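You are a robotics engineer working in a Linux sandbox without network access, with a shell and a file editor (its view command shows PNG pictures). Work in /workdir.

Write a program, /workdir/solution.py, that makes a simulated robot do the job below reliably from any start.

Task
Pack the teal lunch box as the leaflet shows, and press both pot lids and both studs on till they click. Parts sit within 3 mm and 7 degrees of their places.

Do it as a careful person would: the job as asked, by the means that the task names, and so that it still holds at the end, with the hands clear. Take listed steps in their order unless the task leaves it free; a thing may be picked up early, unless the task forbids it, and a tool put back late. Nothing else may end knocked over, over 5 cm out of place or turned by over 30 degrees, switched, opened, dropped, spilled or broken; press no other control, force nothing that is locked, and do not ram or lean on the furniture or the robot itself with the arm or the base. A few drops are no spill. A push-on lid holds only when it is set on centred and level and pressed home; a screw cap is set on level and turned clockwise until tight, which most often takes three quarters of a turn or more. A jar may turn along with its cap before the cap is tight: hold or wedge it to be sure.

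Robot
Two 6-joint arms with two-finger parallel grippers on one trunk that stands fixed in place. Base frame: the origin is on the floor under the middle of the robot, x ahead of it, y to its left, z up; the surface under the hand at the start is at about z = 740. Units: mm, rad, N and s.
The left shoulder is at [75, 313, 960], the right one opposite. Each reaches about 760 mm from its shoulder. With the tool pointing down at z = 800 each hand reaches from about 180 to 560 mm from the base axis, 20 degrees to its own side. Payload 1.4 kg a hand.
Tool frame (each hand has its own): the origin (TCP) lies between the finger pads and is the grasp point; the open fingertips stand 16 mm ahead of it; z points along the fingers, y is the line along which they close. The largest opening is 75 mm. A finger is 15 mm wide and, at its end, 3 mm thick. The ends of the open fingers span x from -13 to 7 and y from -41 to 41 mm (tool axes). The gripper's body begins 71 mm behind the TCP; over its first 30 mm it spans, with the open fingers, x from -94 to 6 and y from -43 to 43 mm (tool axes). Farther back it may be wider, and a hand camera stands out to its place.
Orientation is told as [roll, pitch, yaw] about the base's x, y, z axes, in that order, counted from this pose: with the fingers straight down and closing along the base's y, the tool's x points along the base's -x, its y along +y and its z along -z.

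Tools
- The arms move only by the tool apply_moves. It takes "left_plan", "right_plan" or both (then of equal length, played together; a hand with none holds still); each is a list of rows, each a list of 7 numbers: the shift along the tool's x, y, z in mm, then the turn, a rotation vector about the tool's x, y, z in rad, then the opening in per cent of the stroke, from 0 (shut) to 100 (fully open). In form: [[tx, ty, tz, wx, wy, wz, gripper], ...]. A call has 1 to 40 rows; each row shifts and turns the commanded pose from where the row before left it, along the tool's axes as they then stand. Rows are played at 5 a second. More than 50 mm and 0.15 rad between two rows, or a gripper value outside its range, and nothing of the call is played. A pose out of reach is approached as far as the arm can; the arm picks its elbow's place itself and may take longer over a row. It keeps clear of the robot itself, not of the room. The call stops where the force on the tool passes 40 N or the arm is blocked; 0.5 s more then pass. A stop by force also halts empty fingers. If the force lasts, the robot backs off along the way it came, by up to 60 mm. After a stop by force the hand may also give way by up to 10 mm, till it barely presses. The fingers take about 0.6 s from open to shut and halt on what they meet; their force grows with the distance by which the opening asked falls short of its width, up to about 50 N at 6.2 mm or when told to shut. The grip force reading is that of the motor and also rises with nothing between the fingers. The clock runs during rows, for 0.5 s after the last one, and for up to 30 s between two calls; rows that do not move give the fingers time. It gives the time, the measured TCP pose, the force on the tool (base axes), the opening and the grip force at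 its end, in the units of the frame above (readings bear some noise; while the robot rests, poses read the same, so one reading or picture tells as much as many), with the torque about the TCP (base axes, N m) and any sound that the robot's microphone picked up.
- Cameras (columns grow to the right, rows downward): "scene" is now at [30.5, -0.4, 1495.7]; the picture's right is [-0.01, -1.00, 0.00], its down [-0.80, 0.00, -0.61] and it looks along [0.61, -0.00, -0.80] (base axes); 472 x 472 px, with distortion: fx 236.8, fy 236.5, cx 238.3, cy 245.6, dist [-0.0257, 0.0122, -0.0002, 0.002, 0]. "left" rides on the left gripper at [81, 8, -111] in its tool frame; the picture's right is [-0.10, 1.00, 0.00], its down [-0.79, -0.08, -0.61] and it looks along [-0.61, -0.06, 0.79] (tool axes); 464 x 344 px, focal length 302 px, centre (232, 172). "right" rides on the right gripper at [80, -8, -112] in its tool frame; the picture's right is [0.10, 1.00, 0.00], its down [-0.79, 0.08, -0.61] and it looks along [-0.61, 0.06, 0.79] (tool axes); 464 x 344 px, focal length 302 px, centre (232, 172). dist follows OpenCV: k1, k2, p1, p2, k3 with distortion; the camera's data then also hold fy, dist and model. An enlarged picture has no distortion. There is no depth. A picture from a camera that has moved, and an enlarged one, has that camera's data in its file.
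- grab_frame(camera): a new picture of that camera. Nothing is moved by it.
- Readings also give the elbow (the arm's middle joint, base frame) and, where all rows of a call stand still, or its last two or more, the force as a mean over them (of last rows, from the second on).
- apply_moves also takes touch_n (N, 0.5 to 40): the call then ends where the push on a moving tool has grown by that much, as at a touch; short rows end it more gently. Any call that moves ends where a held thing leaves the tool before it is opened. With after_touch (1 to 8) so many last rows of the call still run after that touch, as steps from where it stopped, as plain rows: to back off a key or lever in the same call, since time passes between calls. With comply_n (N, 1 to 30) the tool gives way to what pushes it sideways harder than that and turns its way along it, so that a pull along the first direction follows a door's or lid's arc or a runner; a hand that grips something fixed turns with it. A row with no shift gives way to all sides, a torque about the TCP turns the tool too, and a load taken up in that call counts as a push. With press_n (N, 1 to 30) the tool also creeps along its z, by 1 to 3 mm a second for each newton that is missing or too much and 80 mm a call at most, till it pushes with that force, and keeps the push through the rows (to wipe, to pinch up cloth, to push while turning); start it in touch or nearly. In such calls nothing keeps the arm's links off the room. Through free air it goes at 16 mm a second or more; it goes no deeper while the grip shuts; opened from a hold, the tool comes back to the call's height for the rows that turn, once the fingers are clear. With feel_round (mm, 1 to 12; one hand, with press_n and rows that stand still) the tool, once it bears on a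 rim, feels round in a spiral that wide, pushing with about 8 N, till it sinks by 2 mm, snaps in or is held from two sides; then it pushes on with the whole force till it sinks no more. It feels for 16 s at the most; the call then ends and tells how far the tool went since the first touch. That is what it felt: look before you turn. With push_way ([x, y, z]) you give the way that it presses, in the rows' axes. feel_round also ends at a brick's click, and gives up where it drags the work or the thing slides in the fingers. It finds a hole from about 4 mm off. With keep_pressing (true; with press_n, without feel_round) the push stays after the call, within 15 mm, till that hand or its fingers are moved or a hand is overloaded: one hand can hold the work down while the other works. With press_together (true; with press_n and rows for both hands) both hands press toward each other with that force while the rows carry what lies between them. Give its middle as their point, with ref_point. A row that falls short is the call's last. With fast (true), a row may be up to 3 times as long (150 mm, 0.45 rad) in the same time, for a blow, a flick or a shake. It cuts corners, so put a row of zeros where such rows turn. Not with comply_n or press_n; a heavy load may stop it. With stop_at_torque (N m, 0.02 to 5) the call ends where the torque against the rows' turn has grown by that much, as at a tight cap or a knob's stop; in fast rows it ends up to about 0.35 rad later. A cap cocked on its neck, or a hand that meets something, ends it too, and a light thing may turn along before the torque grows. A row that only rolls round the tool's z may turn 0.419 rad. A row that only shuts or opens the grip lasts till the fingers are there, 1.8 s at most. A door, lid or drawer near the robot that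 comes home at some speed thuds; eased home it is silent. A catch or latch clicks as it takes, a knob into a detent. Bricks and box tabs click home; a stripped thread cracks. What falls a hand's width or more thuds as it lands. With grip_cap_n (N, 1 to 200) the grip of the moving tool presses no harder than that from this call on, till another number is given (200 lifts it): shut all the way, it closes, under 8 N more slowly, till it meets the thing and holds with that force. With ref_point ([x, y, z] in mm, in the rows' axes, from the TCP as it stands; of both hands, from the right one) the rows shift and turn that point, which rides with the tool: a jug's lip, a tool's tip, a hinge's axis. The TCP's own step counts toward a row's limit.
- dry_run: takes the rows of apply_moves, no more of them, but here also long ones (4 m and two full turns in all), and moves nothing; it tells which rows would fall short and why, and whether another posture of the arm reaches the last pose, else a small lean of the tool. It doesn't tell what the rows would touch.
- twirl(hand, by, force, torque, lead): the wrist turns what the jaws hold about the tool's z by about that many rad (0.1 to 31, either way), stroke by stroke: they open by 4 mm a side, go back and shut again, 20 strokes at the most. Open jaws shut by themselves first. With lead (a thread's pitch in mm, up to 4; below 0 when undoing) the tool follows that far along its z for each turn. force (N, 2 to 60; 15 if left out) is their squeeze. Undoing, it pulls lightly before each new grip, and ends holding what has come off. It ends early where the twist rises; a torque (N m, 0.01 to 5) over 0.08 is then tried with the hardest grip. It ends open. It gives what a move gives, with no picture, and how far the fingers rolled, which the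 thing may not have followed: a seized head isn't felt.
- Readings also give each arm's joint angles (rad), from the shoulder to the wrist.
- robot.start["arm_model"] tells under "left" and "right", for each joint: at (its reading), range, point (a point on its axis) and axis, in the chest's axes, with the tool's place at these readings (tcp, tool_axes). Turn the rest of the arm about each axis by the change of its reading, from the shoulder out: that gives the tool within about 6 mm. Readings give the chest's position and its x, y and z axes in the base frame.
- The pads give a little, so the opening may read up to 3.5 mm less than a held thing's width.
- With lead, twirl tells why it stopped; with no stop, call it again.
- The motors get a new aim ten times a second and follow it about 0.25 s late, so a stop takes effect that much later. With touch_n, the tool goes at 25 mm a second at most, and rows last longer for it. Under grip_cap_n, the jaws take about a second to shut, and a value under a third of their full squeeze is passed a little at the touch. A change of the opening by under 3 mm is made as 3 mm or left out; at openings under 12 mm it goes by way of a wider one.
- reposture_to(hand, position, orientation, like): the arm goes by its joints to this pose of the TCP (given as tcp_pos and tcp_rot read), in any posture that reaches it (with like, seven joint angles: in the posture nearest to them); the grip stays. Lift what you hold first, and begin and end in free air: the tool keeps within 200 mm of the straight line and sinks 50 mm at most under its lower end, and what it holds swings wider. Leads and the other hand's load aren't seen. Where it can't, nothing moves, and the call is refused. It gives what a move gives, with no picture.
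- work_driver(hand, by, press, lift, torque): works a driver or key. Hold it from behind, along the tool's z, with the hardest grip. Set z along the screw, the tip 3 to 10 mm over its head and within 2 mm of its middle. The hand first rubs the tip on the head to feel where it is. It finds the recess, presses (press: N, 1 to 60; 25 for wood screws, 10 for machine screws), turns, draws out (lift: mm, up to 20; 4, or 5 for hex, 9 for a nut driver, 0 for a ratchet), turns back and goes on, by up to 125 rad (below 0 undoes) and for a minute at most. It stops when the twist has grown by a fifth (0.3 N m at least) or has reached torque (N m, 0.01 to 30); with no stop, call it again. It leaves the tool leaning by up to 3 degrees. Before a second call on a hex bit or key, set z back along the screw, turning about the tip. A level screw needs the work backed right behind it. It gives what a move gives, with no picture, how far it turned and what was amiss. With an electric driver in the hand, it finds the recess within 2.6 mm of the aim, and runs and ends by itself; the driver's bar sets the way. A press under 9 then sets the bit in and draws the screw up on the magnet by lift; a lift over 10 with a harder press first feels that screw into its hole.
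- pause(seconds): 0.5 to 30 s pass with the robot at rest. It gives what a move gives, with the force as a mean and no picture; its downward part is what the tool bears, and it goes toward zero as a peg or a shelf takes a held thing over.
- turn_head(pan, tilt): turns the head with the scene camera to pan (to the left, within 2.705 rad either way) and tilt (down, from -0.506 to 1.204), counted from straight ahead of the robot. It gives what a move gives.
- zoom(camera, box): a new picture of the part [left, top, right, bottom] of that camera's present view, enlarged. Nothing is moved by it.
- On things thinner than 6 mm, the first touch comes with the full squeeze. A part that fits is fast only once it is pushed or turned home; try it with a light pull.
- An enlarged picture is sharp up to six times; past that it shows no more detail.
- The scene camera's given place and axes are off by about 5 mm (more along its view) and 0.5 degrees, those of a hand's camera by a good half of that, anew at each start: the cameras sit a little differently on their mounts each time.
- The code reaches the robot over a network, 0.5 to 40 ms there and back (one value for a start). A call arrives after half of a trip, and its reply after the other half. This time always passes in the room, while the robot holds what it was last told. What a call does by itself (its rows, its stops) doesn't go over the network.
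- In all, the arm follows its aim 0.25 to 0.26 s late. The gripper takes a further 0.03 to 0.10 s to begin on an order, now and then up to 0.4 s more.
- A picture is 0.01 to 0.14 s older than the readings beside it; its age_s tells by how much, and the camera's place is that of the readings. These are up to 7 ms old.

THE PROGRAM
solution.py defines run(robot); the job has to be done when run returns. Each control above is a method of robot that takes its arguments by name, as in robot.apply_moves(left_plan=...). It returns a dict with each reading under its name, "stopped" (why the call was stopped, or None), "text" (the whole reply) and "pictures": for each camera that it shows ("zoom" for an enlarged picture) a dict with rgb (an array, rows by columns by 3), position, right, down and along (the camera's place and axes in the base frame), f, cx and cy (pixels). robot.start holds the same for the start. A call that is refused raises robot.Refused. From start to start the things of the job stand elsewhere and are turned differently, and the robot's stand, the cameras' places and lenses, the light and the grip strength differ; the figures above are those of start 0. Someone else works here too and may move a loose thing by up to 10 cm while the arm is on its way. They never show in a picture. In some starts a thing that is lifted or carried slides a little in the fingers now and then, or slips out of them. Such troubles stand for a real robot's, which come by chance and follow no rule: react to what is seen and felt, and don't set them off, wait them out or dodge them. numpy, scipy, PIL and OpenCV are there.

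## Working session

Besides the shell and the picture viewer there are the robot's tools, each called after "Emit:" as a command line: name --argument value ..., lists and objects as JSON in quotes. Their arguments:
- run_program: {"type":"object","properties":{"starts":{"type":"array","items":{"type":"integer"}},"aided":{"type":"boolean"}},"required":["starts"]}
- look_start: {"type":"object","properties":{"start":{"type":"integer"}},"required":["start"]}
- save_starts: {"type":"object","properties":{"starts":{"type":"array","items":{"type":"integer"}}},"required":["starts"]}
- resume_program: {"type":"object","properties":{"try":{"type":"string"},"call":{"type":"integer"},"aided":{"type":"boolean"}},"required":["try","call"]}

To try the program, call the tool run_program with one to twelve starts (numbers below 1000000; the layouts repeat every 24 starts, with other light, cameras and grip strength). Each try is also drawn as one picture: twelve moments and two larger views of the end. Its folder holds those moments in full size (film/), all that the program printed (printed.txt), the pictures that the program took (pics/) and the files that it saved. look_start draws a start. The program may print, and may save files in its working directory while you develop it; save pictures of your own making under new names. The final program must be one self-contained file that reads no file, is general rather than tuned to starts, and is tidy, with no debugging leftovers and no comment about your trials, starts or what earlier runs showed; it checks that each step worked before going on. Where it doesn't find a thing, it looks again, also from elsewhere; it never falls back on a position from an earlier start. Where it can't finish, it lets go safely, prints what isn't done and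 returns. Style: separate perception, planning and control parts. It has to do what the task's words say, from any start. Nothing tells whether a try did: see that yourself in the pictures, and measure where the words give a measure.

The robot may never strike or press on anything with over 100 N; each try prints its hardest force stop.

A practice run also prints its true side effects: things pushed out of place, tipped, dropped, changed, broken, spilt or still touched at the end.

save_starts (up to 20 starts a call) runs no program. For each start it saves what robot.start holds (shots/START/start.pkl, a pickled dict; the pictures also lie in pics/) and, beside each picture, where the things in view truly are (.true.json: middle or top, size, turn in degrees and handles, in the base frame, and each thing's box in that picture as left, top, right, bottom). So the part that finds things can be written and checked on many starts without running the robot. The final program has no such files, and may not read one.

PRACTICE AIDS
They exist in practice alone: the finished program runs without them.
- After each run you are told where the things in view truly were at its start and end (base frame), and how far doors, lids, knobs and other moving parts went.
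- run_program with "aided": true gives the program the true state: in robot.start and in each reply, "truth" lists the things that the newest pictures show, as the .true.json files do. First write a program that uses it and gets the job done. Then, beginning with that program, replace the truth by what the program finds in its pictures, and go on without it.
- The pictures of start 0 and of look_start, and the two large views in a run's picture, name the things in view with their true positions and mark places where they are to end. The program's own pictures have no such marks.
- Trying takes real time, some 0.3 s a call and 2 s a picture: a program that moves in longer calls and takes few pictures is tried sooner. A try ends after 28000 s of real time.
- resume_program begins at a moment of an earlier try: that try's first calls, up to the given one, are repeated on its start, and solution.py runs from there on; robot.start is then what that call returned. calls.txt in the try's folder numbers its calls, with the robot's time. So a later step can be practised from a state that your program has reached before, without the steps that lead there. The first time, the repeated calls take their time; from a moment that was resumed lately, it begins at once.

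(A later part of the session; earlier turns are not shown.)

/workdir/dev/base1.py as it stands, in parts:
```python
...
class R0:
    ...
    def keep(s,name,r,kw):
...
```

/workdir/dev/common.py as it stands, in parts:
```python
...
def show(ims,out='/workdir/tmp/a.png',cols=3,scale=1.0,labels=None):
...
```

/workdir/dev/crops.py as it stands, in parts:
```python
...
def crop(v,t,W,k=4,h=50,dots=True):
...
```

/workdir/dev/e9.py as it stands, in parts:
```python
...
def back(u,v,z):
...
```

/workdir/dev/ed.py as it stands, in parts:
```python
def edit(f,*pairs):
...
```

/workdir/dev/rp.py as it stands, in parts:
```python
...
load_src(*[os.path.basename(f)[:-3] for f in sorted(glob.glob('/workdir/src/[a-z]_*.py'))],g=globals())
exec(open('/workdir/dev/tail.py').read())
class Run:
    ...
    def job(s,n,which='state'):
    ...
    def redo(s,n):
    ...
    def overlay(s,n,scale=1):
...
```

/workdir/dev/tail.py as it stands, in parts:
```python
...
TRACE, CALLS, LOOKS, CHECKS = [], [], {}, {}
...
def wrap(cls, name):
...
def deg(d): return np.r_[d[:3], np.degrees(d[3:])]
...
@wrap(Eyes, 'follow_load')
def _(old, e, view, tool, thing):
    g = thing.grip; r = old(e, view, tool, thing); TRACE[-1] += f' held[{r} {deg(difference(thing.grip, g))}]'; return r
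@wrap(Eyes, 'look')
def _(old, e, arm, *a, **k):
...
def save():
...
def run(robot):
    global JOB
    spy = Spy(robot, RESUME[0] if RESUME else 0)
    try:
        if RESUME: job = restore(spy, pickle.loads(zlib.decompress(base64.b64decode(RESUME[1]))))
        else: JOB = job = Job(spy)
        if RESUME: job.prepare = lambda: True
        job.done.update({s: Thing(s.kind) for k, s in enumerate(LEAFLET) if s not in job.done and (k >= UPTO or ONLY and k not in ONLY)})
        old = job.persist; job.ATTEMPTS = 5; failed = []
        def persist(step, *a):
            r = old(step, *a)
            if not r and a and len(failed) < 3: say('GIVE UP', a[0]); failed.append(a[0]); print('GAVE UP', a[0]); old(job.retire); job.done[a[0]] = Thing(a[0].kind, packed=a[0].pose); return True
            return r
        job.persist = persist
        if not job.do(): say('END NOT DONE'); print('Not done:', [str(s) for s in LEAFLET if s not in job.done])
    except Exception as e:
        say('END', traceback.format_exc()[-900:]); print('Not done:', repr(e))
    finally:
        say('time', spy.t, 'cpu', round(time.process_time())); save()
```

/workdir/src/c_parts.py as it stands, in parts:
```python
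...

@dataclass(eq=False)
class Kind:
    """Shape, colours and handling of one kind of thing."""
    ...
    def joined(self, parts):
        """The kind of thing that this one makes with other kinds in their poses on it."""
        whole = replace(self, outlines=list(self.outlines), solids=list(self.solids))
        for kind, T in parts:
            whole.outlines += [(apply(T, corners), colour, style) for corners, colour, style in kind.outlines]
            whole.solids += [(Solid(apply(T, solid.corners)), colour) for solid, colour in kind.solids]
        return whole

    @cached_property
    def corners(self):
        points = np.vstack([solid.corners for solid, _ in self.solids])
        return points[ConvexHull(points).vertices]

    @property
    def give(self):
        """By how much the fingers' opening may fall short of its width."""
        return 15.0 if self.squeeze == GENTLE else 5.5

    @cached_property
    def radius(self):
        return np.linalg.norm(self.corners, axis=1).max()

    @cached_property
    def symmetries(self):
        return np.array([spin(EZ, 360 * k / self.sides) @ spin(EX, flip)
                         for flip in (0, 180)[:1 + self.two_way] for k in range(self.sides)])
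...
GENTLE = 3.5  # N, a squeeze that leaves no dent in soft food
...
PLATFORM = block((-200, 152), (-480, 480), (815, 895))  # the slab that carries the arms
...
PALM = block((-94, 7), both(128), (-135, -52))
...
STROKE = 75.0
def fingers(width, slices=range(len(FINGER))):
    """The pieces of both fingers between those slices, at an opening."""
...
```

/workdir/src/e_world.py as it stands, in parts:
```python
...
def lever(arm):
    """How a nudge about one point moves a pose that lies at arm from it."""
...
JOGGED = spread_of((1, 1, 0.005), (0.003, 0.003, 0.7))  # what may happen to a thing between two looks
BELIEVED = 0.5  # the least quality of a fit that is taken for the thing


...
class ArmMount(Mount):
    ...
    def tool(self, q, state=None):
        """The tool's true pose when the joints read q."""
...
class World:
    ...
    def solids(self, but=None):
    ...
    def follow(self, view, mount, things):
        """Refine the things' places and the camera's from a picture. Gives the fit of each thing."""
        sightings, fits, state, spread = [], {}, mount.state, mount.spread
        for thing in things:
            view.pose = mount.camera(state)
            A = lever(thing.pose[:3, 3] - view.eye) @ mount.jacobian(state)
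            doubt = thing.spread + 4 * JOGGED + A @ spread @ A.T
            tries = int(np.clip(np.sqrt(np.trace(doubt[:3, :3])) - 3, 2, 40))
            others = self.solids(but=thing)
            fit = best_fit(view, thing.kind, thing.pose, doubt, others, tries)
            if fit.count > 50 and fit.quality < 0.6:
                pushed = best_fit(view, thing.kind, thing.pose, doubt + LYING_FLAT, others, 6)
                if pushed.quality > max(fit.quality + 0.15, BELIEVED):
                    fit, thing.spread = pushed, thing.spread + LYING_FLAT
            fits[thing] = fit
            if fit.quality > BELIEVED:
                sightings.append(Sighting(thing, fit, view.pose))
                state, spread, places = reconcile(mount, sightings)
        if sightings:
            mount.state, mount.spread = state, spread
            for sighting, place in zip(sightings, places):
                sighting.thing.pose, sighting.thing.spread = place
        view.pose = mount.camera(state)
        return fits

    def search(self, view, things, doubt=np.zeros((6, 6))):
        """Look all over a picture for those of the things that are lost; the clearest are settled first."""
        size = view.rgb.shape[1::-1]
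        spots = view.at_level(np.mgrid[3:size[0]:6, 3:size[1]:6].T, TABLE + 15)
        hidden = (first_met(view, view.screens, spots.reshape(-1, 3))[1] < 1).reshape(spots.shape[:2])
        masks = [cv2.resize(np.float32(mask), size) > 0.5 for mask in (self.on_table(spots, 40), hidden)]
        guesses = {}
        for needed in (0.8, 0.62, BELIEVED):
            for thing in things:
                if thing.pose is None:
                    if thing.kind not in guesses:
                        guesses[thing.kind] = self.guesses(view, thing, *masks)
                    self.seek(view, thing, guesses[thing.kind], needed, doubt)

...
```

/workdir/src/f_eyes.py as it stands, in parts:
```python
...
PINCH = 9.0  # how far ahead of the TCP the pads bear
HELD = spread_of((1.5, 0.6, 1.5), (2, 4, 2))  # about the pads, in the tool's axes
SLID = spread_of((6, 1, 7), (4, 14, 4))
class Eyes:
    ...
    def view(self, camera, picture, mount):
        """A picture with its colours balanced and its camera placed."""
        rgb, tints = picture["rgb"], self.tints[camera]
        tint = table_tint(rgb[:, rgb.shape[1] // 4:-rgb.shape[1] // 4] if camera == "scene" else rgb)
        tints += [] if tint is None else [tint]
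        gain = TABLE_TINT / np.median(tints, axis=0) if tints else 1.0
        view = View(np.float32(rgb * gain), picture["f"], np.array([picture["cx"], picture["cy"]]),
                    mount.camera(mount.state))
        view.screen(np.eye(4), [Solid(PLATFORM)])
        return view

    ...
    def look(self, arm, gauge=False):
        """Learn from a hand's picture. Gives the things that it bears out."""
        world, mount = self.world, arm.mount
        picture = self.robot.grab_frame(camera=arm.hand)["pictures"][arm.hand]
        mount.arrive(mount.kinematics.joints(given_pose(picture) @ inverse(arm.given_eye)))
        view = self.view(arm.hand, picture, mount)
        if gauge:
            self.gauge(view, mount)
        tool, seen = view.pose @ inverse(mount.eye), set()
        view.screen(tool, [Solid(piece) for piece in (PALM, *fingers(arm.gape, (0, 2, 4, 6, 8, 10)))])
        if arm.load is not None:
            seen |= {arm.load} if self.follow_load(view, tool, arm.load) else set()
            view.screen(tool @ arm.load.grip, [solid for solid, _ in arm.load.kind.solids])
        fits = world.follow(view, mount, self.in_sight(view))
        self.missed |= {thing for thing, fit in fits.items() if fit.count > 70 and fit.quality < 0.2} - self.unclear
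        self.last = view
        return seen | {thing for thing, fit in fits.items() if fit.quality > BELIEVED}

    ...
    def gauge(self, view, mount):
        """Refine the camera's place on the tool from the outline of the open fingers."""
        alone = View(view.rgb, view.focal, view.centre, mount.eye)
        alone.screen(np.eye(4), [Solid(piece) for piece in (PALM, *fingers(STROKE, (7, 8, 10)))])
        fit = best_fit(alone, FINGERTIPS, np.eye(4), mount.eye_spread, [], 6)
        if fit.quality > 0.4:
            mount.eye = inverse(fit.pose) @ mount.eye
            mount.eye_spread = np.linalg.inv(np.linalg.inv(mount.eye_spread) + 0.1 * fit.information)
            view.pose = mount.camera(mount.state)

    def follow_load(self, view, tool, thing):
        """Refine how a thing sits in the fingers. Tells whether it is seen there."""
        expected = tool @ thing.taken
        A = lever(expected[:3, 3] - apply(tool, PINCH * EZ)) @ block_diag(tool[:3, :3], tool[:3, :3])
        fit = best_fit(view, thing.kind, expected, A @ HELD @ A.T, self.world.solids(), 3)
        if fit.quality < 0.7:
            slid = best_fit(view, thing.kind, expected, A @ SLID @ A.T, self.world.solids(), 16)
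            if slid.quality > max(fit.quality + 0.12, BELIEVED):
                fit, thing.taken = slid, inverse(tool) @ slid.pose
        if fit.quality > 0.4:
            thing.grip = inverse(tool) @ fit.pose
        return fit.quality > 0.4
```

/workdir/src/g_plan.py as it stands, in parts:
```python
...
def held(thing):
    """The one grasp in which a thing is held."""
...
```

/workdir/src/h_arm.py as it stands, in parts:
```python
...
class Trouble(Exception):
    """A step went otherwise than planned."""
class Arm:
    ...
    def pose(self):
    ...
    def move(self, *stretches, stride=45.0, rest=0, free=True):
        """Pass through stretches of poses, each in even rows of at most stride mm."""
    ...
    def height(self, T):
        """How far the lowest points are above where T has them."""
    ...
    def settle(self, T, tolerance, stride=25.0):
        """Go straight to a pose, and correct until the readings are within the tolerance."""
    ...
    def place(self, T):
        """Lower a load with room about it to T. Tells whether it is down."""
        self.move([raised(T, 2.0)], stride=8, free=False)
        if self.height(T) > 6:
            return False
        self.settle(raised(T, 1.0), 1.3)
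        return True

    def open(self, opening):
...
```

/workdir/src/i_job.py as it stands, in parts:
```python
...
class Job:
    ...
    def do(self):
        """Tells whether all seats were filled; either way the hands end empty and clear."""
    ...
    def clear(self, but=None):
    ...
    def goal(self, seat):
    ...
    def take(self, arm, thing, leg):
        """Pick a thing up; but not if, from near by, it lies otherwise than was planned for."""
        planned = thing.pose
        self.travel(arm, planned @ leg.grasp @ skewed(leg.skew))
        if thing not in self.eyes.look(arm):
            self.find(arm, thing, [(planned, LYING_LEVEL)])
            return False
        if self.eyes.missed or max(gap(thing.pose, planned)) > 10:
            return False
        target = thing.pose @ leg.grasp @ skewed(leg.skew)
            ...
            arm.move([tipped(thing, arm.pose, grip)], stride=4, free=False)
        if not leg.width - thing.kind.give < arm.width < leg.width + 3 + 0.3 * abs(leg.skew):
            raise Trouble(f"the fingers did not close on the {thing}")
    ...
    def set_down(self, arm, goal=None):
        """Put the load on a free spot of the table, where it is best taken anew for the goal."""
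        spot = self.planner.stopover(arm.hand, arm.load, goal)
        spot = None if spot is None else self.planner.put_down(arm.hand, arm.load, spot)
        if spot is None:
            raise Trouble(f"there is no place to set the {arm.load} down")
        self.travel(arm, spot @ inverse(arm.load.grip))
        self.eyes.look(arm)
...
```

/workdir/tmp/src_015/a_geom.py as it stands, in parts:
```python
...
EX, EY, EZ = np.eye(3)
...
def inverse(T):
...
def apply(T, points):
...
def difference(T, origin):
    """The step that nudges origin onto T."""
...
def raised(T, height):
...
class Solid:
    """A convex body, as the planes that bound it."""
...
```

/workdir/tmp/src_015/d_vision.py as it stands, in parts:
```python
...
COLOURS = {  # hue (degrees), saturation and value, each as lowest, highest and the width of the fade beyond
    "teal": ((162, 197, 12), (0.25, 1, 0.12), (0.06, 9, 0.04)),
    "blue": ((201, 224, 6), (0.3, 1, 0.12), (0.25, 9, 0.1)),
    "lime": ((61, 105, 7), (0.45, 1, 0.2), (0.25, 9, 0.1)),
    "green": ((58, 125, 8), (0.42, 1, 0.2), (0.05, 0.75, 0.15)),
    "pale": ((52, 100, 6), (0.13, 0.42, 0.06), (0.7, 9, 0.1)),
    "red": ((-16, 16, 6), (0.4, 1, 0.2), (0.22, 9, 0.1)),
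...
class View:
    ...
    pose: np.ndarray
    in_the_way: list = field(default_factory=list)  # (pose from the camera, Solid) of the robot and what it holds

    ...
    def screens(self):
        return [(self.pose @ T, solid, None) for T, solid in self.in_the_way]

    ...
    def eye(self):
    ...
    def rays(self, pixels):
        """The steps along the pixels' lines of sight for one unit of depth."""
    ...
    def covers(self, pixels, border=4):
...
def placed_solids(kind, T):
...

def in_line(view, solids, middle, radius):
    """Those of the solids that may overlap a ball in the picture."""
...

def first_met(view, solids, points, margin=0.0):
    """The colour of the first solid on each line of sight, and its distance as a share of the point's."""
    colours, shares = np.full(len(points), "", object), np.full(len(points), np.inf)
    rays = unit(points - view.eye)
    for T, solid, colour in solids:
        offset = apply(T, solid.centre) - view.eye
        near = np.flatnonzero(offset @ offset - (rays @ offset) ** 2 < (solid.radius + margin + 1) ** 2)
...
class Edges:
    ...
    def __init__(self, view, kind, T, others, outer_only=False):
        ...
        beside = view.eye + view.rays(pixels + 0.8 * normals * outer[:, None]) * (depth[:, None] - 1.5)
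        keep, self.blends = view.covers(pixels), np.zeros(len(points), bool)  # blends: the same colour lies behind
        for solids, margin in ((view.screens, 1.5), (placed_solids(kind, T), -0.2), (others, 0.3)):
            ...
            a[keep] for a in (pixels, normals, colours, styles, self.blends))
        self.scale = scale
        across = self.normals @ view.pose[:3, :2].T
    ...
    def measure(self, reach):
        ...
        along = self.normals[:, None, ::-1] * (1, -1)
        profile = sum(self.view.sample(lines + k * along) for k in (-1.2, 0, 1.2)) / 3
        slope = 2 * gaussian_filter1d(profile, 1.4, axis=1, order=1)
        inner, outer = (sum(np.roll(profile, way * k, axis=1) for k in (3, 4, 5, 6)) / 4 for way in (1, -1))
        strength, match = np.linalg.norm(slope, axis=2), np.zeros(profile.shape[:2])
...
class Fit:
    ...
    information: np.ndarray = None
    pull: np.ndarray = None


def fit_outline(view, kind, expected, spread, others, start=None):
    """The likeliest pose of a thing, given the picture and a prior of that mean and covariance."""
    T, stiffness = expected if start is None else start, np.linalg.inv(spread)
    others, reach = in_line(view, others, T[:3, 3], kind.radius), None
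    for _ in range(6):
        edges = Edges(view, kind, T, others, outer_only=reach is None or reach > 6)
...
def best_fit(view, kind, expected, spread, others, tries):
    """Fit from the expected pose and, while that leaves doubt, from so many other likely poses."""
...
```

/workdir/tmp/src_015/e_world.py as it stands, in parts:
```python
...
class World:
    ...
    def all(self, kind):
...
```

View /workdir/tmp/a.png

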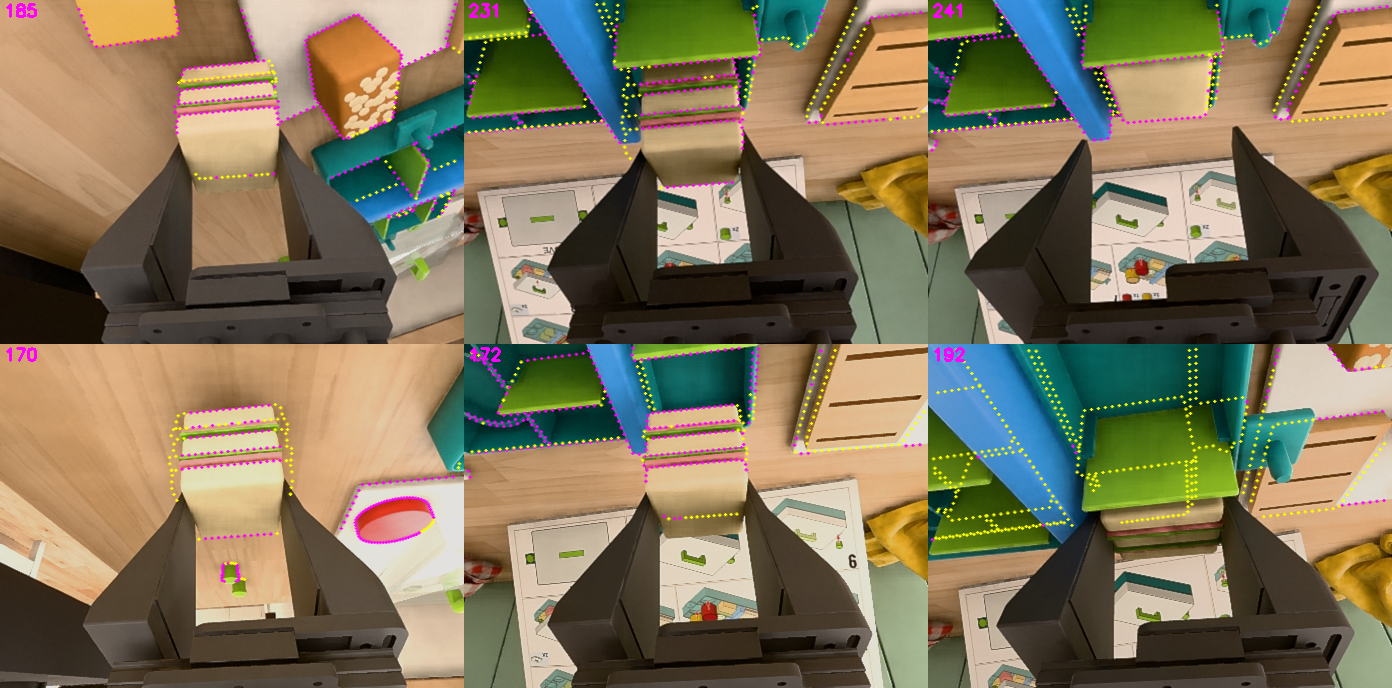

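```bash
cd /workdir && awk '/== 6 /{p=1} p' runs/017_start3/trace.txt | grep -v "survey#\|lost: \[\]" | cut -c1-200 | awk '!/look#/ || /held/ || /n[0-9][0-9][0-9]/' | sed 's/cam[0-9./]* //; s/fooboa:[0-9nd]* *//; s/lidboa:[0-9nd]* *//' | head -125
```

```text
== 6 cheese @452 t=492.7
  take che left at [324. 258. 762.] w48 lean15 skew0 cost1.7 
   #457 504.4s {'grip_cap_n': 3.5} w 47.6 g 6.8 F [0.2, 0.2, 1.2]  
  look#461 l held[True [ 0.2  0.1 -0.3 -0.1  1.  -0. ]] 
  look#463 l held[True [ 0.5 -0.2 -0.6  0.2 -0.8  0.3]] lunbox:62 redpotlid:78d2
  look#466 l held[True [ 0.1  0.  -0.2 -0.   0.7 -0.2]] lunbox:70 
   place 2>3.4(-0.0,0.8)F0 1>1.9(-0.4,0.9)F-0 -> True
  sits True [-1.5  0.8  0.5 -0.1  0.   0.6]
== 7 cucumber @472 t=518.1
  take cuc left at [628. 420. 762.] w35 lean30 skew0 cost0.9 
   #478 527.9s {'grip_cap_n': 3.5} w 34.0 g 2.8 F [0.9, 1.5, 2.0]  
  look#482 l held[True [ 0.5 -0.1  0.3  0.3 -0.8 -0.1]] 
  look#484 l held[False [0. 0. 0. 0. 0. 0.]] lunbox:78 
  TROUBLE the cucumber is not where it should be
  look#486 l held[False [0. 0. 0. 0. 0. 0.]] lunbox:77 
  stopover [290. -87. 762.]
  look#488 l held[True [-0.3 -0.   0.7 -0.4  1.3  0.1]] lunbox:81 san0:84
== 7 cucumber @507 t=549.8
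  take cuc right at [292. -86. 762.] w35 lean15 skew0 cost0.5 
   #513 559.9s {'grip_cap_n': 3.5} w 33.2 g 7.7 F [-1.3, -0.9, 1.0]  
  look#517 r held[True [-1.9  0.1  2.5  0.1  0.7  0.2]] lunbox:69 stu1:85
  look#519 r held[False [0. 0. 0. 0. 0. 0.]] lunbox:81 
  TROUBLE the cucumber is not where it should be
  look#522 r held[False [0. 0. 0. 0. 0. 0.]] lunbox:79 
  stopover [290. -87. 762.]
  look#524 r held[True [ 1.3 -0.2 -1.2 -0.6 -4.5  0.2]] san0:65 san1:70d2
== 7 cucumber @542 t=579.5
  take cuc right at [289. -88. 763.] w35 lean15 skew0 cost0.5 
   #547 589.0s {'grip_cap_n': 3.5} w 33.6 g 4.2 F [-1.2, -0.9, 0.1]  
  look#551 r held[True [-0.6  0.1  1.9  0.2  0.8 -0.4]] lunbox:71 stu1:85
  look#553 r held[False [0. 0. 0. 0. 0. 0.]] lunbox:79 
  TROUBLE the cucumber is not where it should be
  look#556 r held[False [0. 0. 0. 0. 0. 0.]] lunbox:79 
  stopover [290. -88. 762.]
  look#558 r held[True [ 0.8 -0.1 -2.1 -0.2 -1.1  0.4]] san0:66 san1:59d2
== 7 cucumber @576 t=609.2
  take cuc right at [291. -87. 763.] w35 lean15 skew0 cost0.5 
   #581 618.9s {'grip_cap_n': 3.5} w 32.8 g 7.1 F [-1.4, -0.5, -0.4]  
  look#585 r held[True [-0.6  0.3 -0.4 -0.6 -0.2  0. ]] lunbox:73 stu1:87
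  look#587 r held[False [0. 0. 0. 0. 0. 0.]] lunbox:80 clelid:69
  TROUBLE the cucumber is not where it should be
  look#590 r held[False [0. 0. 0. 0. 0. 0.]] lunbox:80 clelid:69
  stopover [290. -88. 762.]
  look#592 r held[True [ 0.  -0.1  0.   0.  -0.4 -0.1]] lunbox:52d2 san0:61
== 7 cucumber @610 t=642.4
  take cuc right at [291. -88. 762.] w35 lean14 skew0 cost0.5 
   #615 651.3s {'grip_cap_n': 3.5} w 33.2 g 6.7 F [-1.1, 0.7, -0.1]  
  look#619 r held[True [-0.   0.2  0.1  0.1 -0.5 -0.1]] lunbox:68 stu1:91
  look#621 r held[False [0. 0. 0. 0. 0. 0.]] lunbox:79 
  TROUBLE the cucumber is not where it should be
GIVE UP cucumber
  stopover [290. -88. 762.]
  look#623 r held[True [ 0.2 -0.  -0.1  0.2 -0.4  0.6]] lunbox:78 san0:62 san1:0n12
== 8 flapjack @630 t=670.6
  take fla left at [403. 156. 772.] w48 lean30 skew0 cost2.5 
   #635 679.1s {'grip_cap_n': 3.5} w 46.0 g 5.7 F [0.9, -0.8, -0.2]  
  look#639 l held[True [-2.3 -0.4  4.4  0.4 -2.2  0.3]] lunbox:77d2 yelpot:83
  look#641 l held[True [ 0.1 -0.  -0.   0.  -0.1 -0. ]] lunbox:70d2 
  look#645 l held[True [-0.6  0.4 -2.4 -0.9  2.  -1.1]] lunbox:67 
   place 2>4.6(1.3,-0.4)F1 2>3.5(1.5,-0.2)F1 1>0.3(0.8,0.8)F-2 1>0.4(0.8,0.8)F-1 2>3.4(1.9,-1.2)F-0
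   settle x4 miss 2.6/1.3 -> True
  sits True [-1.2  1.2 -0.1 -0.  -0.1 -0.5]
== 9 red pot @655 t=695.7
  take redpot left at [462. 459. 764.] w52 lean12 skew0 cost0.7 
   #661 705.2s {'grip_cap_n': 15.0} w 51.2 g 13.8 F [0.7, -0.6, 0.9]  
  look#665 l held[True [-1.1  0.5 -1.2 -1.9 -0.3  1.1]] 
  look#667 l held[True [-0.2 -0.3  1.   0.4  0.7 -0.2]] lunbox:73 stu1:90 redpotlid:86
  look#671 l held[True [-0.4 -0.3  0.6  0.3  0.   0.1]] lunbox:79 stu1:92 redpotlid:79
   insert 12>12.7(-0.4,1.0)F1 8>9.2(-0.2,0.2)F-1 4>6.1(-0.3,-0.5)F1 0>2.8(-0.8,-0.5)F0 -2>-0.2(-0.5,-0.4)F3 -> True
  sits True [-0.3  0.2  0.3  0.3 -0.1  0. ]
== 10 yellow pot @682 t=726.4
  take yelpot left at [488. 241. 771.] w52 lean37 skew0 cost1.4 
   #689 737.5s {'grip_cap_n': 15.0} w 50.4 g 13.5 F [-1.9, 0.6, 0.6]  
  look#693 l held[True [ 0.6  0.2 -1.7 -0.3 -0.5  0.5]] 
  look#695 l held[True [ 0.3  0.1  0.6 -0.3  0.5  0.2]] lunbox:80 clelid:83 redpotlid:90
  look#699 l held[True [ 0.4  0.1 -0.5 -0.   0.2 -0.4]] lunbox:76 redpotlid:85
   insert 13>13.2(-0.4,0.4)F0 9>9.4(0.2,-0.1)F0 5>6.1(-0.5,0.5)F1 1>1.2(-0.1,0.5)F-1 -2>0.2(0.1,0.6)F3 -> True
  sits True [ 0.8 -0.   0.4  0.1  0.4  0. ]
== 11 red pot lid @708 t=755.4
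  take redpotlid right at [ 396. -245.  756.] w58 lean0 skew0 cost2.6 
   #714 767.6s {'grip_cap_n': 35.0} w 56.8 g 31.2 F [-0.2, 0.1, 1.2]  
  look#718 r held[True [ 1.1  0.1 -0.5 -0.2 -0.5  0. ]] lunbox:65 yelpotlid:95
  look#720 r held[True [ 0.7 -0.  -1.1 -0.   1.2 -0.2]] lunbox:60d2 
  look#723 r held[True [-0.  -0.  -0.1  0.7 -0.7 -0.1]] lunbox:49n288 
   insert 10>10.4(0.2,0.3)F1 6>6.5(0.2,0.1)F1 2>2.7(-0.1,0.1)F1 -2>-0.3(0.0,-0.4)F2 -> True
   press -4>0.6(-0.5,0.3)F8
   #729 780.4s {} w 56.8 g 32.1 F [-2.1, -1.5, 14.1]  heard: snap -8>-1.2(-1.0,0.4)F14 0>0.9(-0.8,0.4)F0 -> True
  sits True [-0.3 -0.   0.4  0.1 -0.1 -0. ]
== 12 yellow pot lid @734 t=784.1
  take yelpotlid right at [ 361. -348.  756.] w58 lean0 skew0 cost2.6 
   #739 791.2s {'grip_cap_n': 35.0} w 56.8 g 31.6 F [-0.8, 0.5, 3.6]  
  look#743 r held[True [-0.4  0.1 -0.1 -0.5 -0.3 -0.4]] stu1:92
  look#745 r held[True [ 0.3 -0.  -0.8 -0.3 -0.3 -0.2]] lunbox:62 cuc:70
  look#748 r held[True [ 0.1 -0.   0.1 -0.2 -0.6  0.5]] lunbox:64 cuc:65
   settle x4 miss 0.4/1.5
   insert 7>9.4(0.3,0.3)F0 3>6.5(0.8,0.5)F2 -1>2.5(0.6,0.4)F0 -2>1.0(0.6,0.0)F3 -> True
   press -4>1.4(0.8,-0.4)F6 -8>0.5(1.2,-1.1)F9
   #759 808.8s {} w 56.8 g 32.0 F [-3.5, 0.2, 13.3]  heard: snap -12>-0.9(0.8,-2.1)F13 1>2.4(1.3,-0.9)F-0 -> True
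  sits True [-1.5  0.1  0.6  0.1 -0.5 -0. ]
== 13 clear lid @764 t=812.8
  take clelid right at [ 512. -357.  801.] w13 lean7 skew0 cost0.6 
   #770 820.0s {'grip_cap_n': 45.0} w 13.6 g 44.6 F [3.0, -1.4, 3.2]  
  look#774 r held[True [-0.3 -0.1 -1.9 -0.3  1.  -0.1]] 
  look#776 r held[True [-0.3  0.1  1.   0.1 -0.9  0.1]] cuc:79 
  TROUBLE the lunch box is not where it should be
  look#779 r held[True [ 0.   0.   0.2  0.3 -0.3 -0.1]] cuc:80 
== 13 clear lid @791 t=830.9
  look#793 r held[True [-0.   0.   0.1 -0.1 -0.1 -0. ]] cuc:76 
  TROUBLE the lunch box is not where it should be
  look#796 r held[True [ 0.  -0.  -0.1  0.   0.1  0. ]] cuc:76 
== 13 clear lid @808 t=842.5
  look#810 r held[True [-0.   0.  -0.1 -0.   0.1 -0. ]] cuc:72 
  TROUBLE the lunch box is not where it should be
  look#813 r held[True [-0.  -0.   0.2  0.1 -0.2 -0. ]] cuc:74
== 13 clear lid @825 t=854.0
  look#827 r held[True [ 0.1 -0.  -0.3 -0.3  0.3  0.1]] cuc:80 
  TROUBLE the lunch box is not where it should be
  look#830 r held[True [-0.   0.   0.2  0.1 -0.3 -0. ]] cuc:79 
== 13 clear lid @842 t=865.5
  look#844 r held[True [ 0.  -0.  -0.2  0.3  0.3 -0. ]] cuc:81 
  TROUBLE the lunch box is not where it should be
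  stopover None
  TROUBLE there is no place to set the clear lid down
  look#847 r held[True [-0.1  0.   0.2  0.4 -0.3 -0.1]] cuc:75 
  stopover None
```

```bash
cd /workdir/dev && export OMP_NUM_THREADS=1 OPENBLAS_NUM_THREADS=1 && python3 - <<'E'
from rp import *
R=Run('017_start3')
ns=[484,519,645,723,774,776]
show([R.overlay(n) for n in ns],cols=3,labels=ns)
E
```

```text
(no output)
```

View /workdir/tmp/a.png

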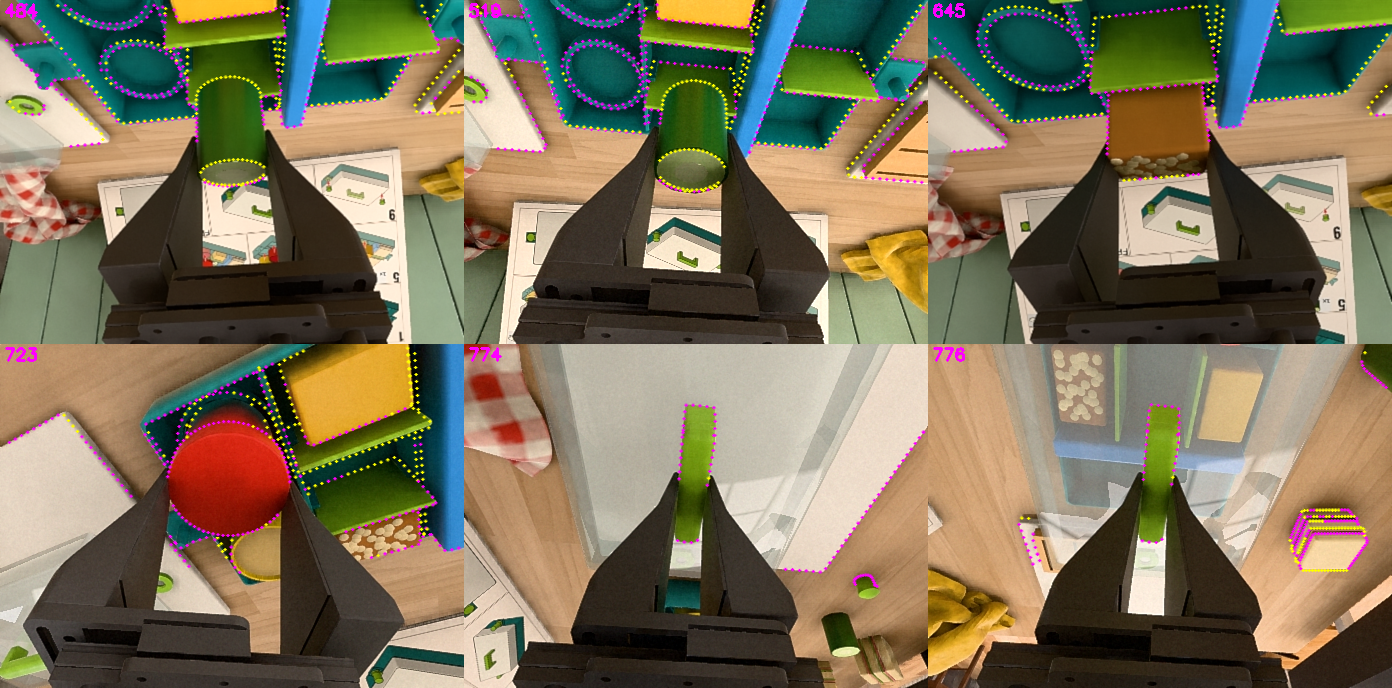

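```bash
cd /workdir && ls runs/017_start3/film; python3 -c "
from PIL import Image
im=Image.open('runs/017_start3/film.png');print(im.size)
w,h=im.size;im.crop((0,int(h*.5),w,h)).save('tmp/a.png')"
cd dev && export OMP_NUM_THREADS=1 OPENBLAS_NUM_THREADS=1 && python3 - <<'E'
from rp import *
R=Run('017_start3');Q=Run('017_start1')
def squashed(kind,a,r):
    return replace(kind,outlines=[],solids=[]).joined([(kind,pose(np.eye(3)-(1-r)*np.outer(a,a)))])
for S,ns in ((R,(185,226,250,338,413,461,482,517,639,665)),(Q,(152,170))):
  for n in ns:
    j=S.job(n);h=S.looks[n]['hand'];arm=j.arms[h];t=arm.load;taken=t.taken
    j.eyes.look(arm);v=j.eyes.last;v.in_the_way=v.in_the_way[:-len(t.kind.solids)];tool=v.pose@inverse(arm.mount.eye);ex=tool@taken
    A=lever(ex[:3,3]-apply(tool,PINCH*EZ))@block_diag(tool[:3,:3],tool[:3,:3]);o=[]
    for d in (-1,0,1,2,3,4):
        f=best_fit(v,squashed(t.kind,taken[1,:3],(arm.width+d)/t.width),ex,A@HELD@A.T,j.world.solids(),3)
        o.append(f'{d}:{f.quality*100:.0f}z{difference(inverse(tool)@f.pose,taken)[2]:.1f}')
    print(n,t,t.width,arm.width,' '.join(o))
j,v=R.redo(776)
for p in ((150,50),(305,60),(230,20),(200,150),(230,113),(150,95),(330,60),(100,100),(60,150),(236,203),(255,203)): print(p,v.rgb[p[1]-1:p[1]+2,p[0]-1:p[0]+2].mean((0,1)).round())
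j,v=R.redo(723)
for p in ((350,40),(440,40),(375,85),(330,130),(100,20)): print(p,v.rgb[p[1]-1:p[1]+2,p[0]-1:p[0]+2].mean((0,1)).round())
j,v=R.redo(519)
for p in ((228,175),(215,178),(228,120),(228,70)): print(p,cv2.cvtColor(v.rgb[p[1]-1:p[1]+2,p[0]-1:p[0]+2]/255,cv2.COLOR_RGB2HSV).mean((0,1))*[1,100,100])
E
```

```text
00_0s.png
01_53s.png
02_98s.png
03_152s.png
04_225s.png
05_332s.png
06_493s.png
07_579s.png
08_677s.png
09_831s.png
10_877s.png
11_884s.png
(1280, 1000)
185 sandwich 52 44.8 -1:65z-2.0 0:72z-0.8 1:73z0.9 2:65z3.0 3:62z0.6 4:64z-0.2
226 sandwich 52 43.6 -1:85z-3.0 0:92z-2.4 1:84z-1.1 2:75z-1.0 3:76z-1.6 4:75z-1.5
250 sandwich 52 44.0 -1:70z0.5 0:78z0.7 1:77z2.0 2:64z2.5 3:69z1.4 4:67z1.3
338 sandwich 52 43.6 -1:72z-0.2 0:82z0.1 1:79z1.5 2:72z0.8 3:72z0.8 4:70z0.9
413 sandwich 52 43.6 -1:79z-1.1 0:88z-0.6 1:78z0.3 2:70z0.2 3:69z0.1 4:70z0.1
461 cheese 48 47.6 -1:86z-1.7 0:93z-0.7 1:89z0.2 2:77z0.5 3:73z-0.2 4:58z0.0
482 cucumber 34.7 34.0 -1:53z-1.0 0:50z-0.2 1:48z0.4 2:44z1.0 3:39z1.2 4:37z1.5
517 cucumber 34.7 33.2 -1:56z-0.5 0:58z1.4 1:57z0.0 2:54z2.5 3:42z0.5 4:41z0.3
639 flapjack 48 46.0 -1:69z-3.1 0:77z-1.0 1:78z1.2 2:77z4.3 3:55z0.2 4:55z0.7
665 red pot 52 51.2 -1:69z-2.1 0:78z-1.5 1:73z-1.0 2:73z-0.3 3:75z-0.0 4:73z0.8
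152 sandwich 52 45.1 -1:85z-1.0 0:83z0.2 1:75z1.2 2:68z1.1 3:68z0.5 4:62z0.5
170 sandwich 52 44.1 -1:75z-1.2 0:89z-0.3 1:81z1.4 2:68z1.5 3:68z1.0 4:61z0.6
(150, 50) [189. 169. 138.]
(305, 60) [222. 192. 137.]
(230, 20) [129. 131. 125.]
(200, 150) [50. 47. 34.]
(230, 113) [113. 151.  15.]
(150, 95) [122. 125. 128.]
(330, 60) [145. 146. 138.]
(100, 100) [172. 163. 144.]
(60, 150) [201. 155. 110.]
(236, 203) [239. 232. 219.]
(255, 203) [45. 36. 19.]
(350, 40) [233. 172.  57.]
(440, 40) [14. 57. 75.]
(375, 85) [62. 68.  1.]
(330, 130) [ 3. 51. 44.]
(100, 20) [185. 145. 106.]
(228, 175) [61.6 37.1 40.3]
(215, 178) [63.9 41.4 38.4]
(228, 120) [84.  90.5 33.6]
(228, 70) [87.3 92.7 29.3]
```

View /workdir/tmp/a.png

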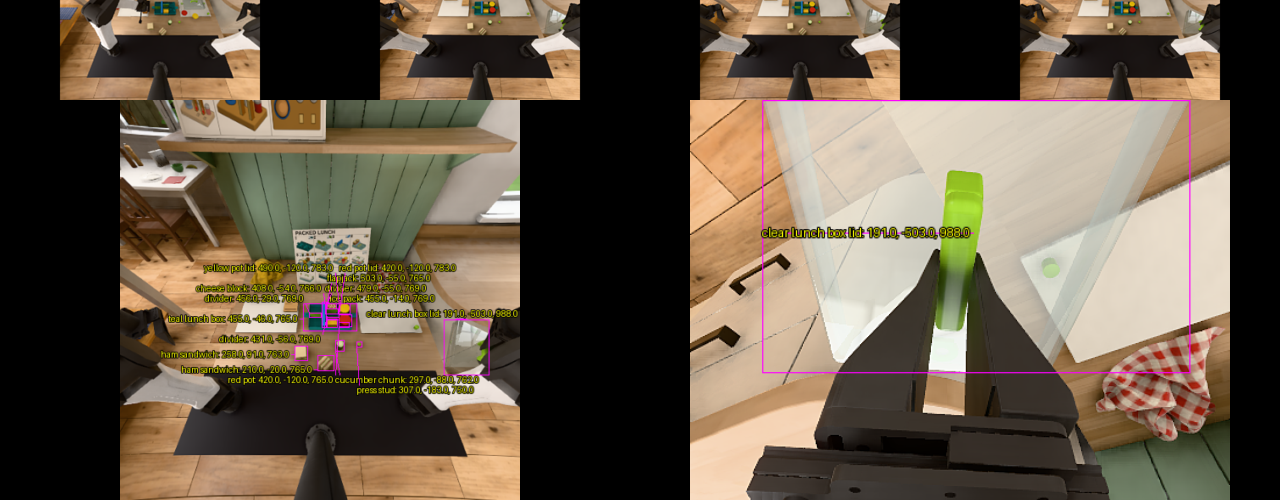

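```bash
cd /workdir && python3 - <<'E'
exec(open('dev/ed.py').read())
edit('src/c_parts.py',
('''    @cached_property
    def corners(self):
        points''','''    def squashed(self, axis, share):
        """The same, pressed to a share of its width along an axis."""
        return replace(self, outlines=[], solids=[]).joined([(self, pose(np.eye(3) - (1 - share) * np.outer(axis, axis)))])

    @cached_property
    def corners(self):
        points'''),
(('''    @property
    def give(self):''','''    @cached_property
    def radius'''),'''    @property
    def soft(self):
        return self.squeeze == GENTLE

'''))
edit('src/i_job.py',('leg.width - thing.kind.give < arm.width','leg.width - (15 if thing.kind.soft else 5.5) < arm.width'),
('''        if spot is None:
            raise Trouble(f"there is no place to set the {arm.load} down")
''','''        spot = arm.load.pose if spot is None else spot
'''),
('''where it is best taken anew for the goal."""''','''where it is best taken anew for the goal; or else back."""'''))
edit('src/d_vision.py',
('''(0.13, 0.42, 0.06), (0.7, 9, 0.1))''','''(0.13, 0.42, 0.06), (0.35, 9, 0.1))'''),
('''@dataclass(eq=False)
class View:''','''@cache
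def akin(colours, others):
    """Whether two sets of named colours can look the same."""
    return any(all(a[0] < b[1] and b[0] < a[1] for a, b in zip(COLOURS[one], COLOURS[other]))
               for one in colours.split() for other in others.split() if one in COLOURS and other in COLOURS)


def unveiled(profiles):
    """Rows of colours that are seen through the clear lid, as they would be without it."""
    return (profiles - 0.92 * profiles.min(axis=(1, 2), keepdims=True)) * 2.2


@dataclass(eq=False)
class View:'''),
('''  # (pose from the camera, Solid) of the robot and what it holds''','''  # the solids of the robot and its load, placed from the camera'''),
(('''        return [(self.pose @ T, solid, None)''','''    @property
    def eye'''),'''        return [(self.pose @ T, solid, colour) for T, solid, colour in self.in_the_way]

    def screen(self, solids):
        self.in_the_way += [(inverse(self.pose) @ T, solid, colour) for T, solid, colour in solids]

'''),
('''def in_line(''','''def robot_solids(pieces, T=np.eye(4)):
    return [(T, Solid(piece), "robot") for piece in pieces]


def in_line('''),
('''def first_met(view, solids, points, margin=0.0):
    """The colour of the first solid on each line of sight, and its distance as a share of the point's."""''',
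'''def first_met(view, solids, points, margin=0.0, clear=False):
    """The colour of the first opaque (or clear) solid on each line of sight, and its distance over the point's."""'''),
('''    for T, solid, colour in solids:
        offset = apply''','''    for T, solid, colour in (item for item in solids if (item[2] == "clear") == clear):
        offset = apply'''),
(('''        keep, self.blends = view.covers''','''        self.scale = scale'''),'''        keep, blends = view.covers(pixels), np.zeros(len(points), bool)  # blends: a like colour lies behind
        own, screens = placed_solids(kind, T), view.screens
        for solids, margin in ((screens, 1.5), (own, -0.2), (others, 0.3)):
            met, share = first_met(view, solids, beside[keep], margin)
            blends[keep] |= outer[keep] & np.fromiter(map(akin, met, colours[keep]), bool)
            keep[keep] = (share > 1) & ~((met == colours[keep]) & outer[keep] & (solids is own))
        if len({colour for _, colour in kind.solids}) > 1:  # a piece of which a mere sliver shows has no clear edge
            met, _ = first_met(view, own, view.eye + view.rays(pixels - 3 * normals)[keep])
            keep[keep] = met == colours[keep]
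        self.pixels, self.normals, self.colours, self.styles, self.blends = (
            a[keep] for a in (pixels, normals, colours, styles, blends))
        self.veiled = first_met(view, screens + own + others, beside[keep], clear=True)[1] < 1
'''),
('''for k in (-1.2, 0, 1.2)) / 3
''','''for k in (-1.2, 0, 1.2)) / 3
        profile[self.veiled] = unveiled(profile[self.veiled])
'''),
('''    pull: np.ndarray = None

''','''    pull: np.ndarray = None

    @property
    def sound(self):
        """Whether it is taken for the thing; the more edge points, the smaller a share of them will do."""
        return self.quality > min(0.5, 0.33 + 17 / (self.count + 1))

'''))
edit('src/e_world.py',
('BELIEVED = 0.5  # the least quality of a fit that is taken for the thing\n',''),
('if pushed.quality > max(fit.quality + 0.15, BELIEVED):','if pushed.sound and pushed.quality > fit.quality + 0.12:'),
('if fit.quality > BELIEVED:','if fit.sound:'),('(0.8, 0.62, BELIEVED)','(0.8, 0.62, 0.5)'))
edit('src/f_eyes.py',
('view.screen(np.eye(4), [Solid(PLATFORM)])','view.screen(robot_solids([PLATFORM]))'),
('view.screen(tool, [Solid(piece) for piece in (PALM, *fingers(arm.gape, (0, 2, 4, 6, 8, 10)))])','view.screen(robot_solids([PALM, *fingers(arm.gape, (0, 2, 4, 6, 8, 10))], tool))'),
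('''            seen |= {arm.load} if self.follow_load(view, tool, arm.load) else set()
            view.screen(tool @ arm.load.grip, [solid for solid, _ in arm.load.kind.solids])
''','''            seen |= {arm.load} if self.follow_load(view, tool, arm.load, arm.width) else set()
            view.screen(placed_solids(arm.load.kind, tool @ arm.load.grip))
'''),
('if fit.quality > BELIEVED}','if fit.sound}'),
('alone.screen(np.eye(4), [Solid(piece) for piece in (PALM, *fingers(STROKE, (7, 8, 10)))])','alone.screen(robot_solids([PALM, *fingers(STROKE, (7, 8, 10))]))'),
(('''    def follow_load(''',None),'''    def follow_load(self, view, tool, thing, opening):
        """Refine how a thing sits in the fingers. Tells whether it is seen there."""
        kind, expected, pinch = thing.kind, tool @ thing.taken, apply(tool, PINCH * EZ)
        if kind.soft:
            kind = kind.squashed(thing.taken[1, :3], np.clip((opening + 0.3) / thing.width, 0.7, 1))
        A = lever(expected[:3, 3] - pinch) @ block_diag(tool[:3, :3], tool[:3, :3])
        fit = best_fit(view, kind, expected, A @ HELD @ A.T, self.world.solids(), 3)
        if fit.quality < 0.7:
            slid = best_fit(view, kind, expected, A @ SLID @ A.T, self.world.solids(), 16)
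            gripped = (np.abs(apply(inverse(slid.pose), pinch)) < np.array(kind.size) / 2 + 4).all()
            if gripped and slid.sound and slid.quality > fit.quality + 0.12:
                fit, thing.taken = slid, inverse(tool) @ slid.pose
        if fit.quality > 0.35:
            thing.grip = inverse(tool) @ fit.pose
        return fit.quality > 0.35
'''))
edit('src/h_arm.py',('''        self.move([raised(T, 2.0)], stride=8, free=False)
        if self.height(T) > 6:
            return False
        self.settle(raised(T, 1.0), 1.3)
''','''        self.move([raised(T, 2.0)], stride=8, free=False)
        if self.height(T) > 6:
            return False
        self.settle(raised(T, 2.0), 1.3)
'''))
edit('dev/tail.py',(("def _(old, e, view, tool, thing):","@wrap(Eyes, 'look')"),'''def _(old, e, view, tool, thing, w):
    g = thing.grip; FITS.clear(); r = old(e, view, tool, thing, w); TRACE[-1] += f' held[{r} {"/".join(FITS)} {deg(difference(thing.grip, g))}]'; return r
FITS = []; _best = best_fit
def best_fit(*a): f = _best(*a); FITS.append('%.0f' % (f.quality * 100)); return f
'''),('job.ATTEMPTS = 5','job.ATTEMPTS = 4'))
E
cd dev && export OMP_NUM_THREADS=1 OPENBLAS_NUM_THREADS=1 && python3 - <<'E'
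from rp import *
R=Run('017_start3');Q=Run('017_start1')
ns=[484,519,231,723,776,793]
show([R.overlay(n) for n in ns],cols=3,labels=ns)
for n in (185,250,553,587,639,645): R.redo(n)
for n in (152,170,172): Q.redo(n)
print('\n'.join(t[:170] for t in TRACE))
E
```

```text
  look#484 l held[True 81 [ 0.3  0.1 -0.6 -0.5  1.4  0.2]] cam0.9/0.3 lunbox:78 lidboa:58 fooboa:41n24
  look#519 r held[True 59/59 [ 1.6 -0.3 -2.9  0.3 -0.8 -0.4]] cam0.4/0.3 lunbox:81 lidboa:68 fooboa:51
  look#231 l held[True 86 [-0.1  0.1  0.2 -0.1 -0.1 -0. ]] cam0.3/0.1 lunbox:63 fooboa:44n60
  look#723 r held[True 89 [-0.  -0.  -0.1  0.7 -0.7 -0.1]] cam0.3/0.1 lunbox:49n288 lidboa:83
  look#776 r held[True 82 [-0.3  0.1  1.2  0.1 -1.3  0.1]] cam0.2/0.2 lunbox:48n250 cuc:80 fooboa:37n31
  look#793 r held[True 78 [-0.   0.   0.1 -0.  -0.1  0. ]] cam0.2/0.1 lunbox:44n256 cuc:79 fooboa:40n28
  look#185 l held[True 72 [-0.  -0.2 -0.4  0.4  1.3  0.2]] cam1.6/0.2 lunbox:69 fooboa:81 che:88 fla:75
  look#250 l held[True 80 [-0.9 -0.1  1.1  0.1  1.1  0.3]] cam0.2/0.2 lunbox:71 fooboa:58
  look#553 r held[True 58/58 [ 1.  -0.3 -2.3  0.3 -1.   0.3]] cam0.4/0.2 lunbox:79 lidboa:59 fooboa:46n40
  look#587 r held[True 55/54 [ 0.6 -0.3 -0.7  0.7  0.1 -0. ]] cam0.6/0.2 lunbox:80 lidboa:64 fooboa:48n39 clelid:69
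  look#639 l held[True 77 [-0.6 -0.1 -0.5  0.5 -0.9  0.4]] cam0.4/0.1 lunbox:77d2 fooboa:86 yelpot:82
  look#645 l held[True 62/60 [ 2.1  0.5 -5.7 -0.7  3.3 -0.2]] cam0.7/0.0 lunbox:68 lidboa:56
  look#152 l held[True 80 [-0.  -0.   0.5 -0.2 -0.5  0.3]] cam0.0/0.1 fooboa:64
  look#170 l held[True 83 [-0.2  0.   0.   0.   0.2  0.1]] cam0.3/0.1 lidboa:86 redpotlid:89
  look#172 l held[True 89 [-0.4  0.1  0.6  0.2 -0.5  0.1]] cam1.6/0.2 lunbox:74d2 fooboa:37n57
```

View /workdir/tmp/a.png

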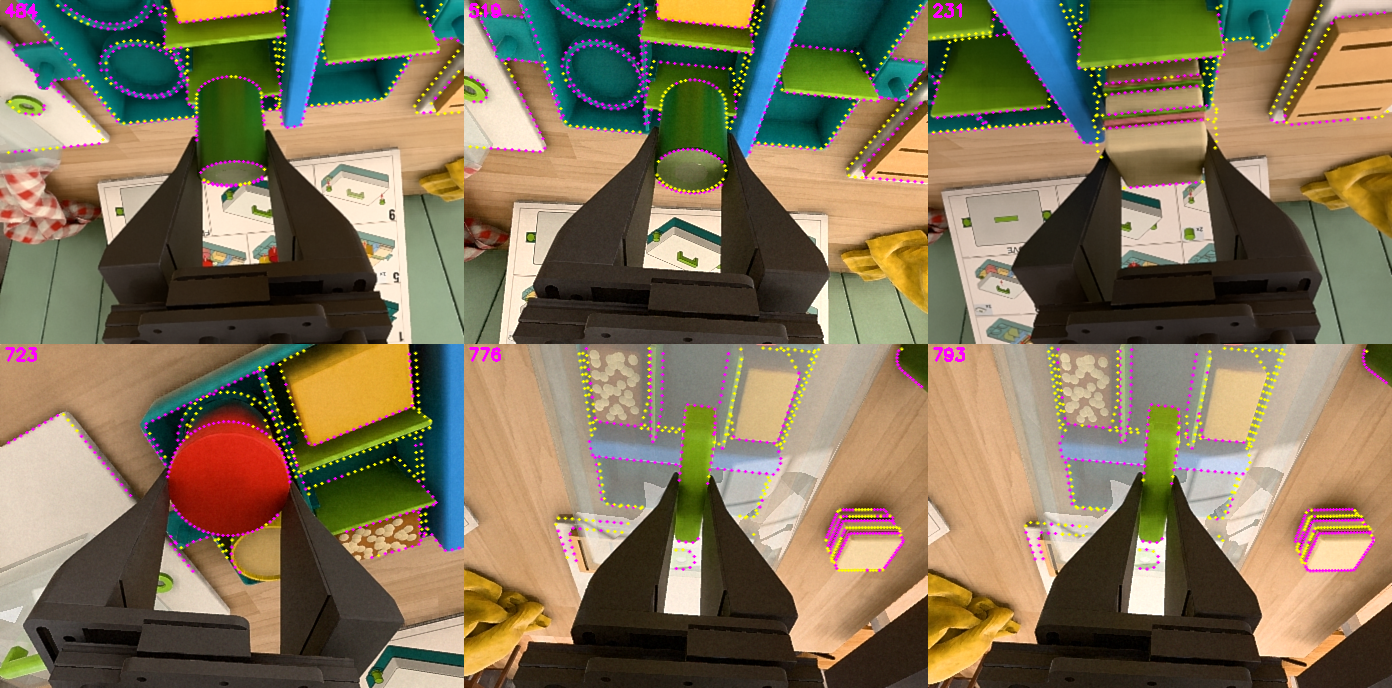

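```bash
cd /workdir && python3 - <<'E'
import glob,cv2,os
for r in ('002_start0','003_start0','004_start0','010_start0'):
    fs=sorted(glob.glob(f'runs/{r}/pics/*.png'));print(r,len(fs),[os.path.basename(f) for f in fs][:40])
E
ls tmp | head -50
```

```text
002_start0 8 ['000_left.png', '000_right.png', '000_scene.png', '001_zoom.png', '002_zoom.png', '003_zoom.png', '004_zoom.png', '005_zoom.png']
003_start0 11 ['000_left.png', '000_right.png', '000_scene.png', '002_zoom.png', '003_zoom.png', '004_zoom.png', '005_zoom.png', '006_zoom.png', '007_zoom.png', '008_zoom.png', '009_zoom.png']
004_start0 3 ['000_left.png', '000_right.png', '000_scene.png']
010_start0 25 ['000_left.png', '000_right.png', '000_scene.png', '006_left.png', '007_zoom.png', '012_left.png', '013_zoom.png', '017_left.png', '018_zoom.png', '023_left.png', '024_zoom.png', '029_left.png', '030_zoom.png', '034_left.png', '035_zoom.png', '097_right.png', '098_zoom.png', '103_right.png', '104_zoom.png', '108_right.png', '109_zoom.png', '114_right.png', '115_zoom.png', '120_right.png', '121_zoom.png']
a.png
b.png
base.py
boxviews.pkl
boxviews2.pkl
c.png
finger.pkl
finger2.pkl
mosaic0.pkl
mosaic1.pkl
mosaic10.pkl
mosaic11.pkl
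mosaic2.pkl
mosaic3.pkl
mosaic4.pkl
mosaic5.pkl
mosaic6.pkl
mosaic7.pkl
mosaic8.pkl
mosaic9.pkl
o1.txt
o2.txt
src_015
world0.pkl
world1.pkl
world10.pkl
world11.pkl
world2.pkl
world3.pkl
world4.pkl
world5.pkl
world6.pkl
world7.pkl
world8.pkl
world9.pkl
```

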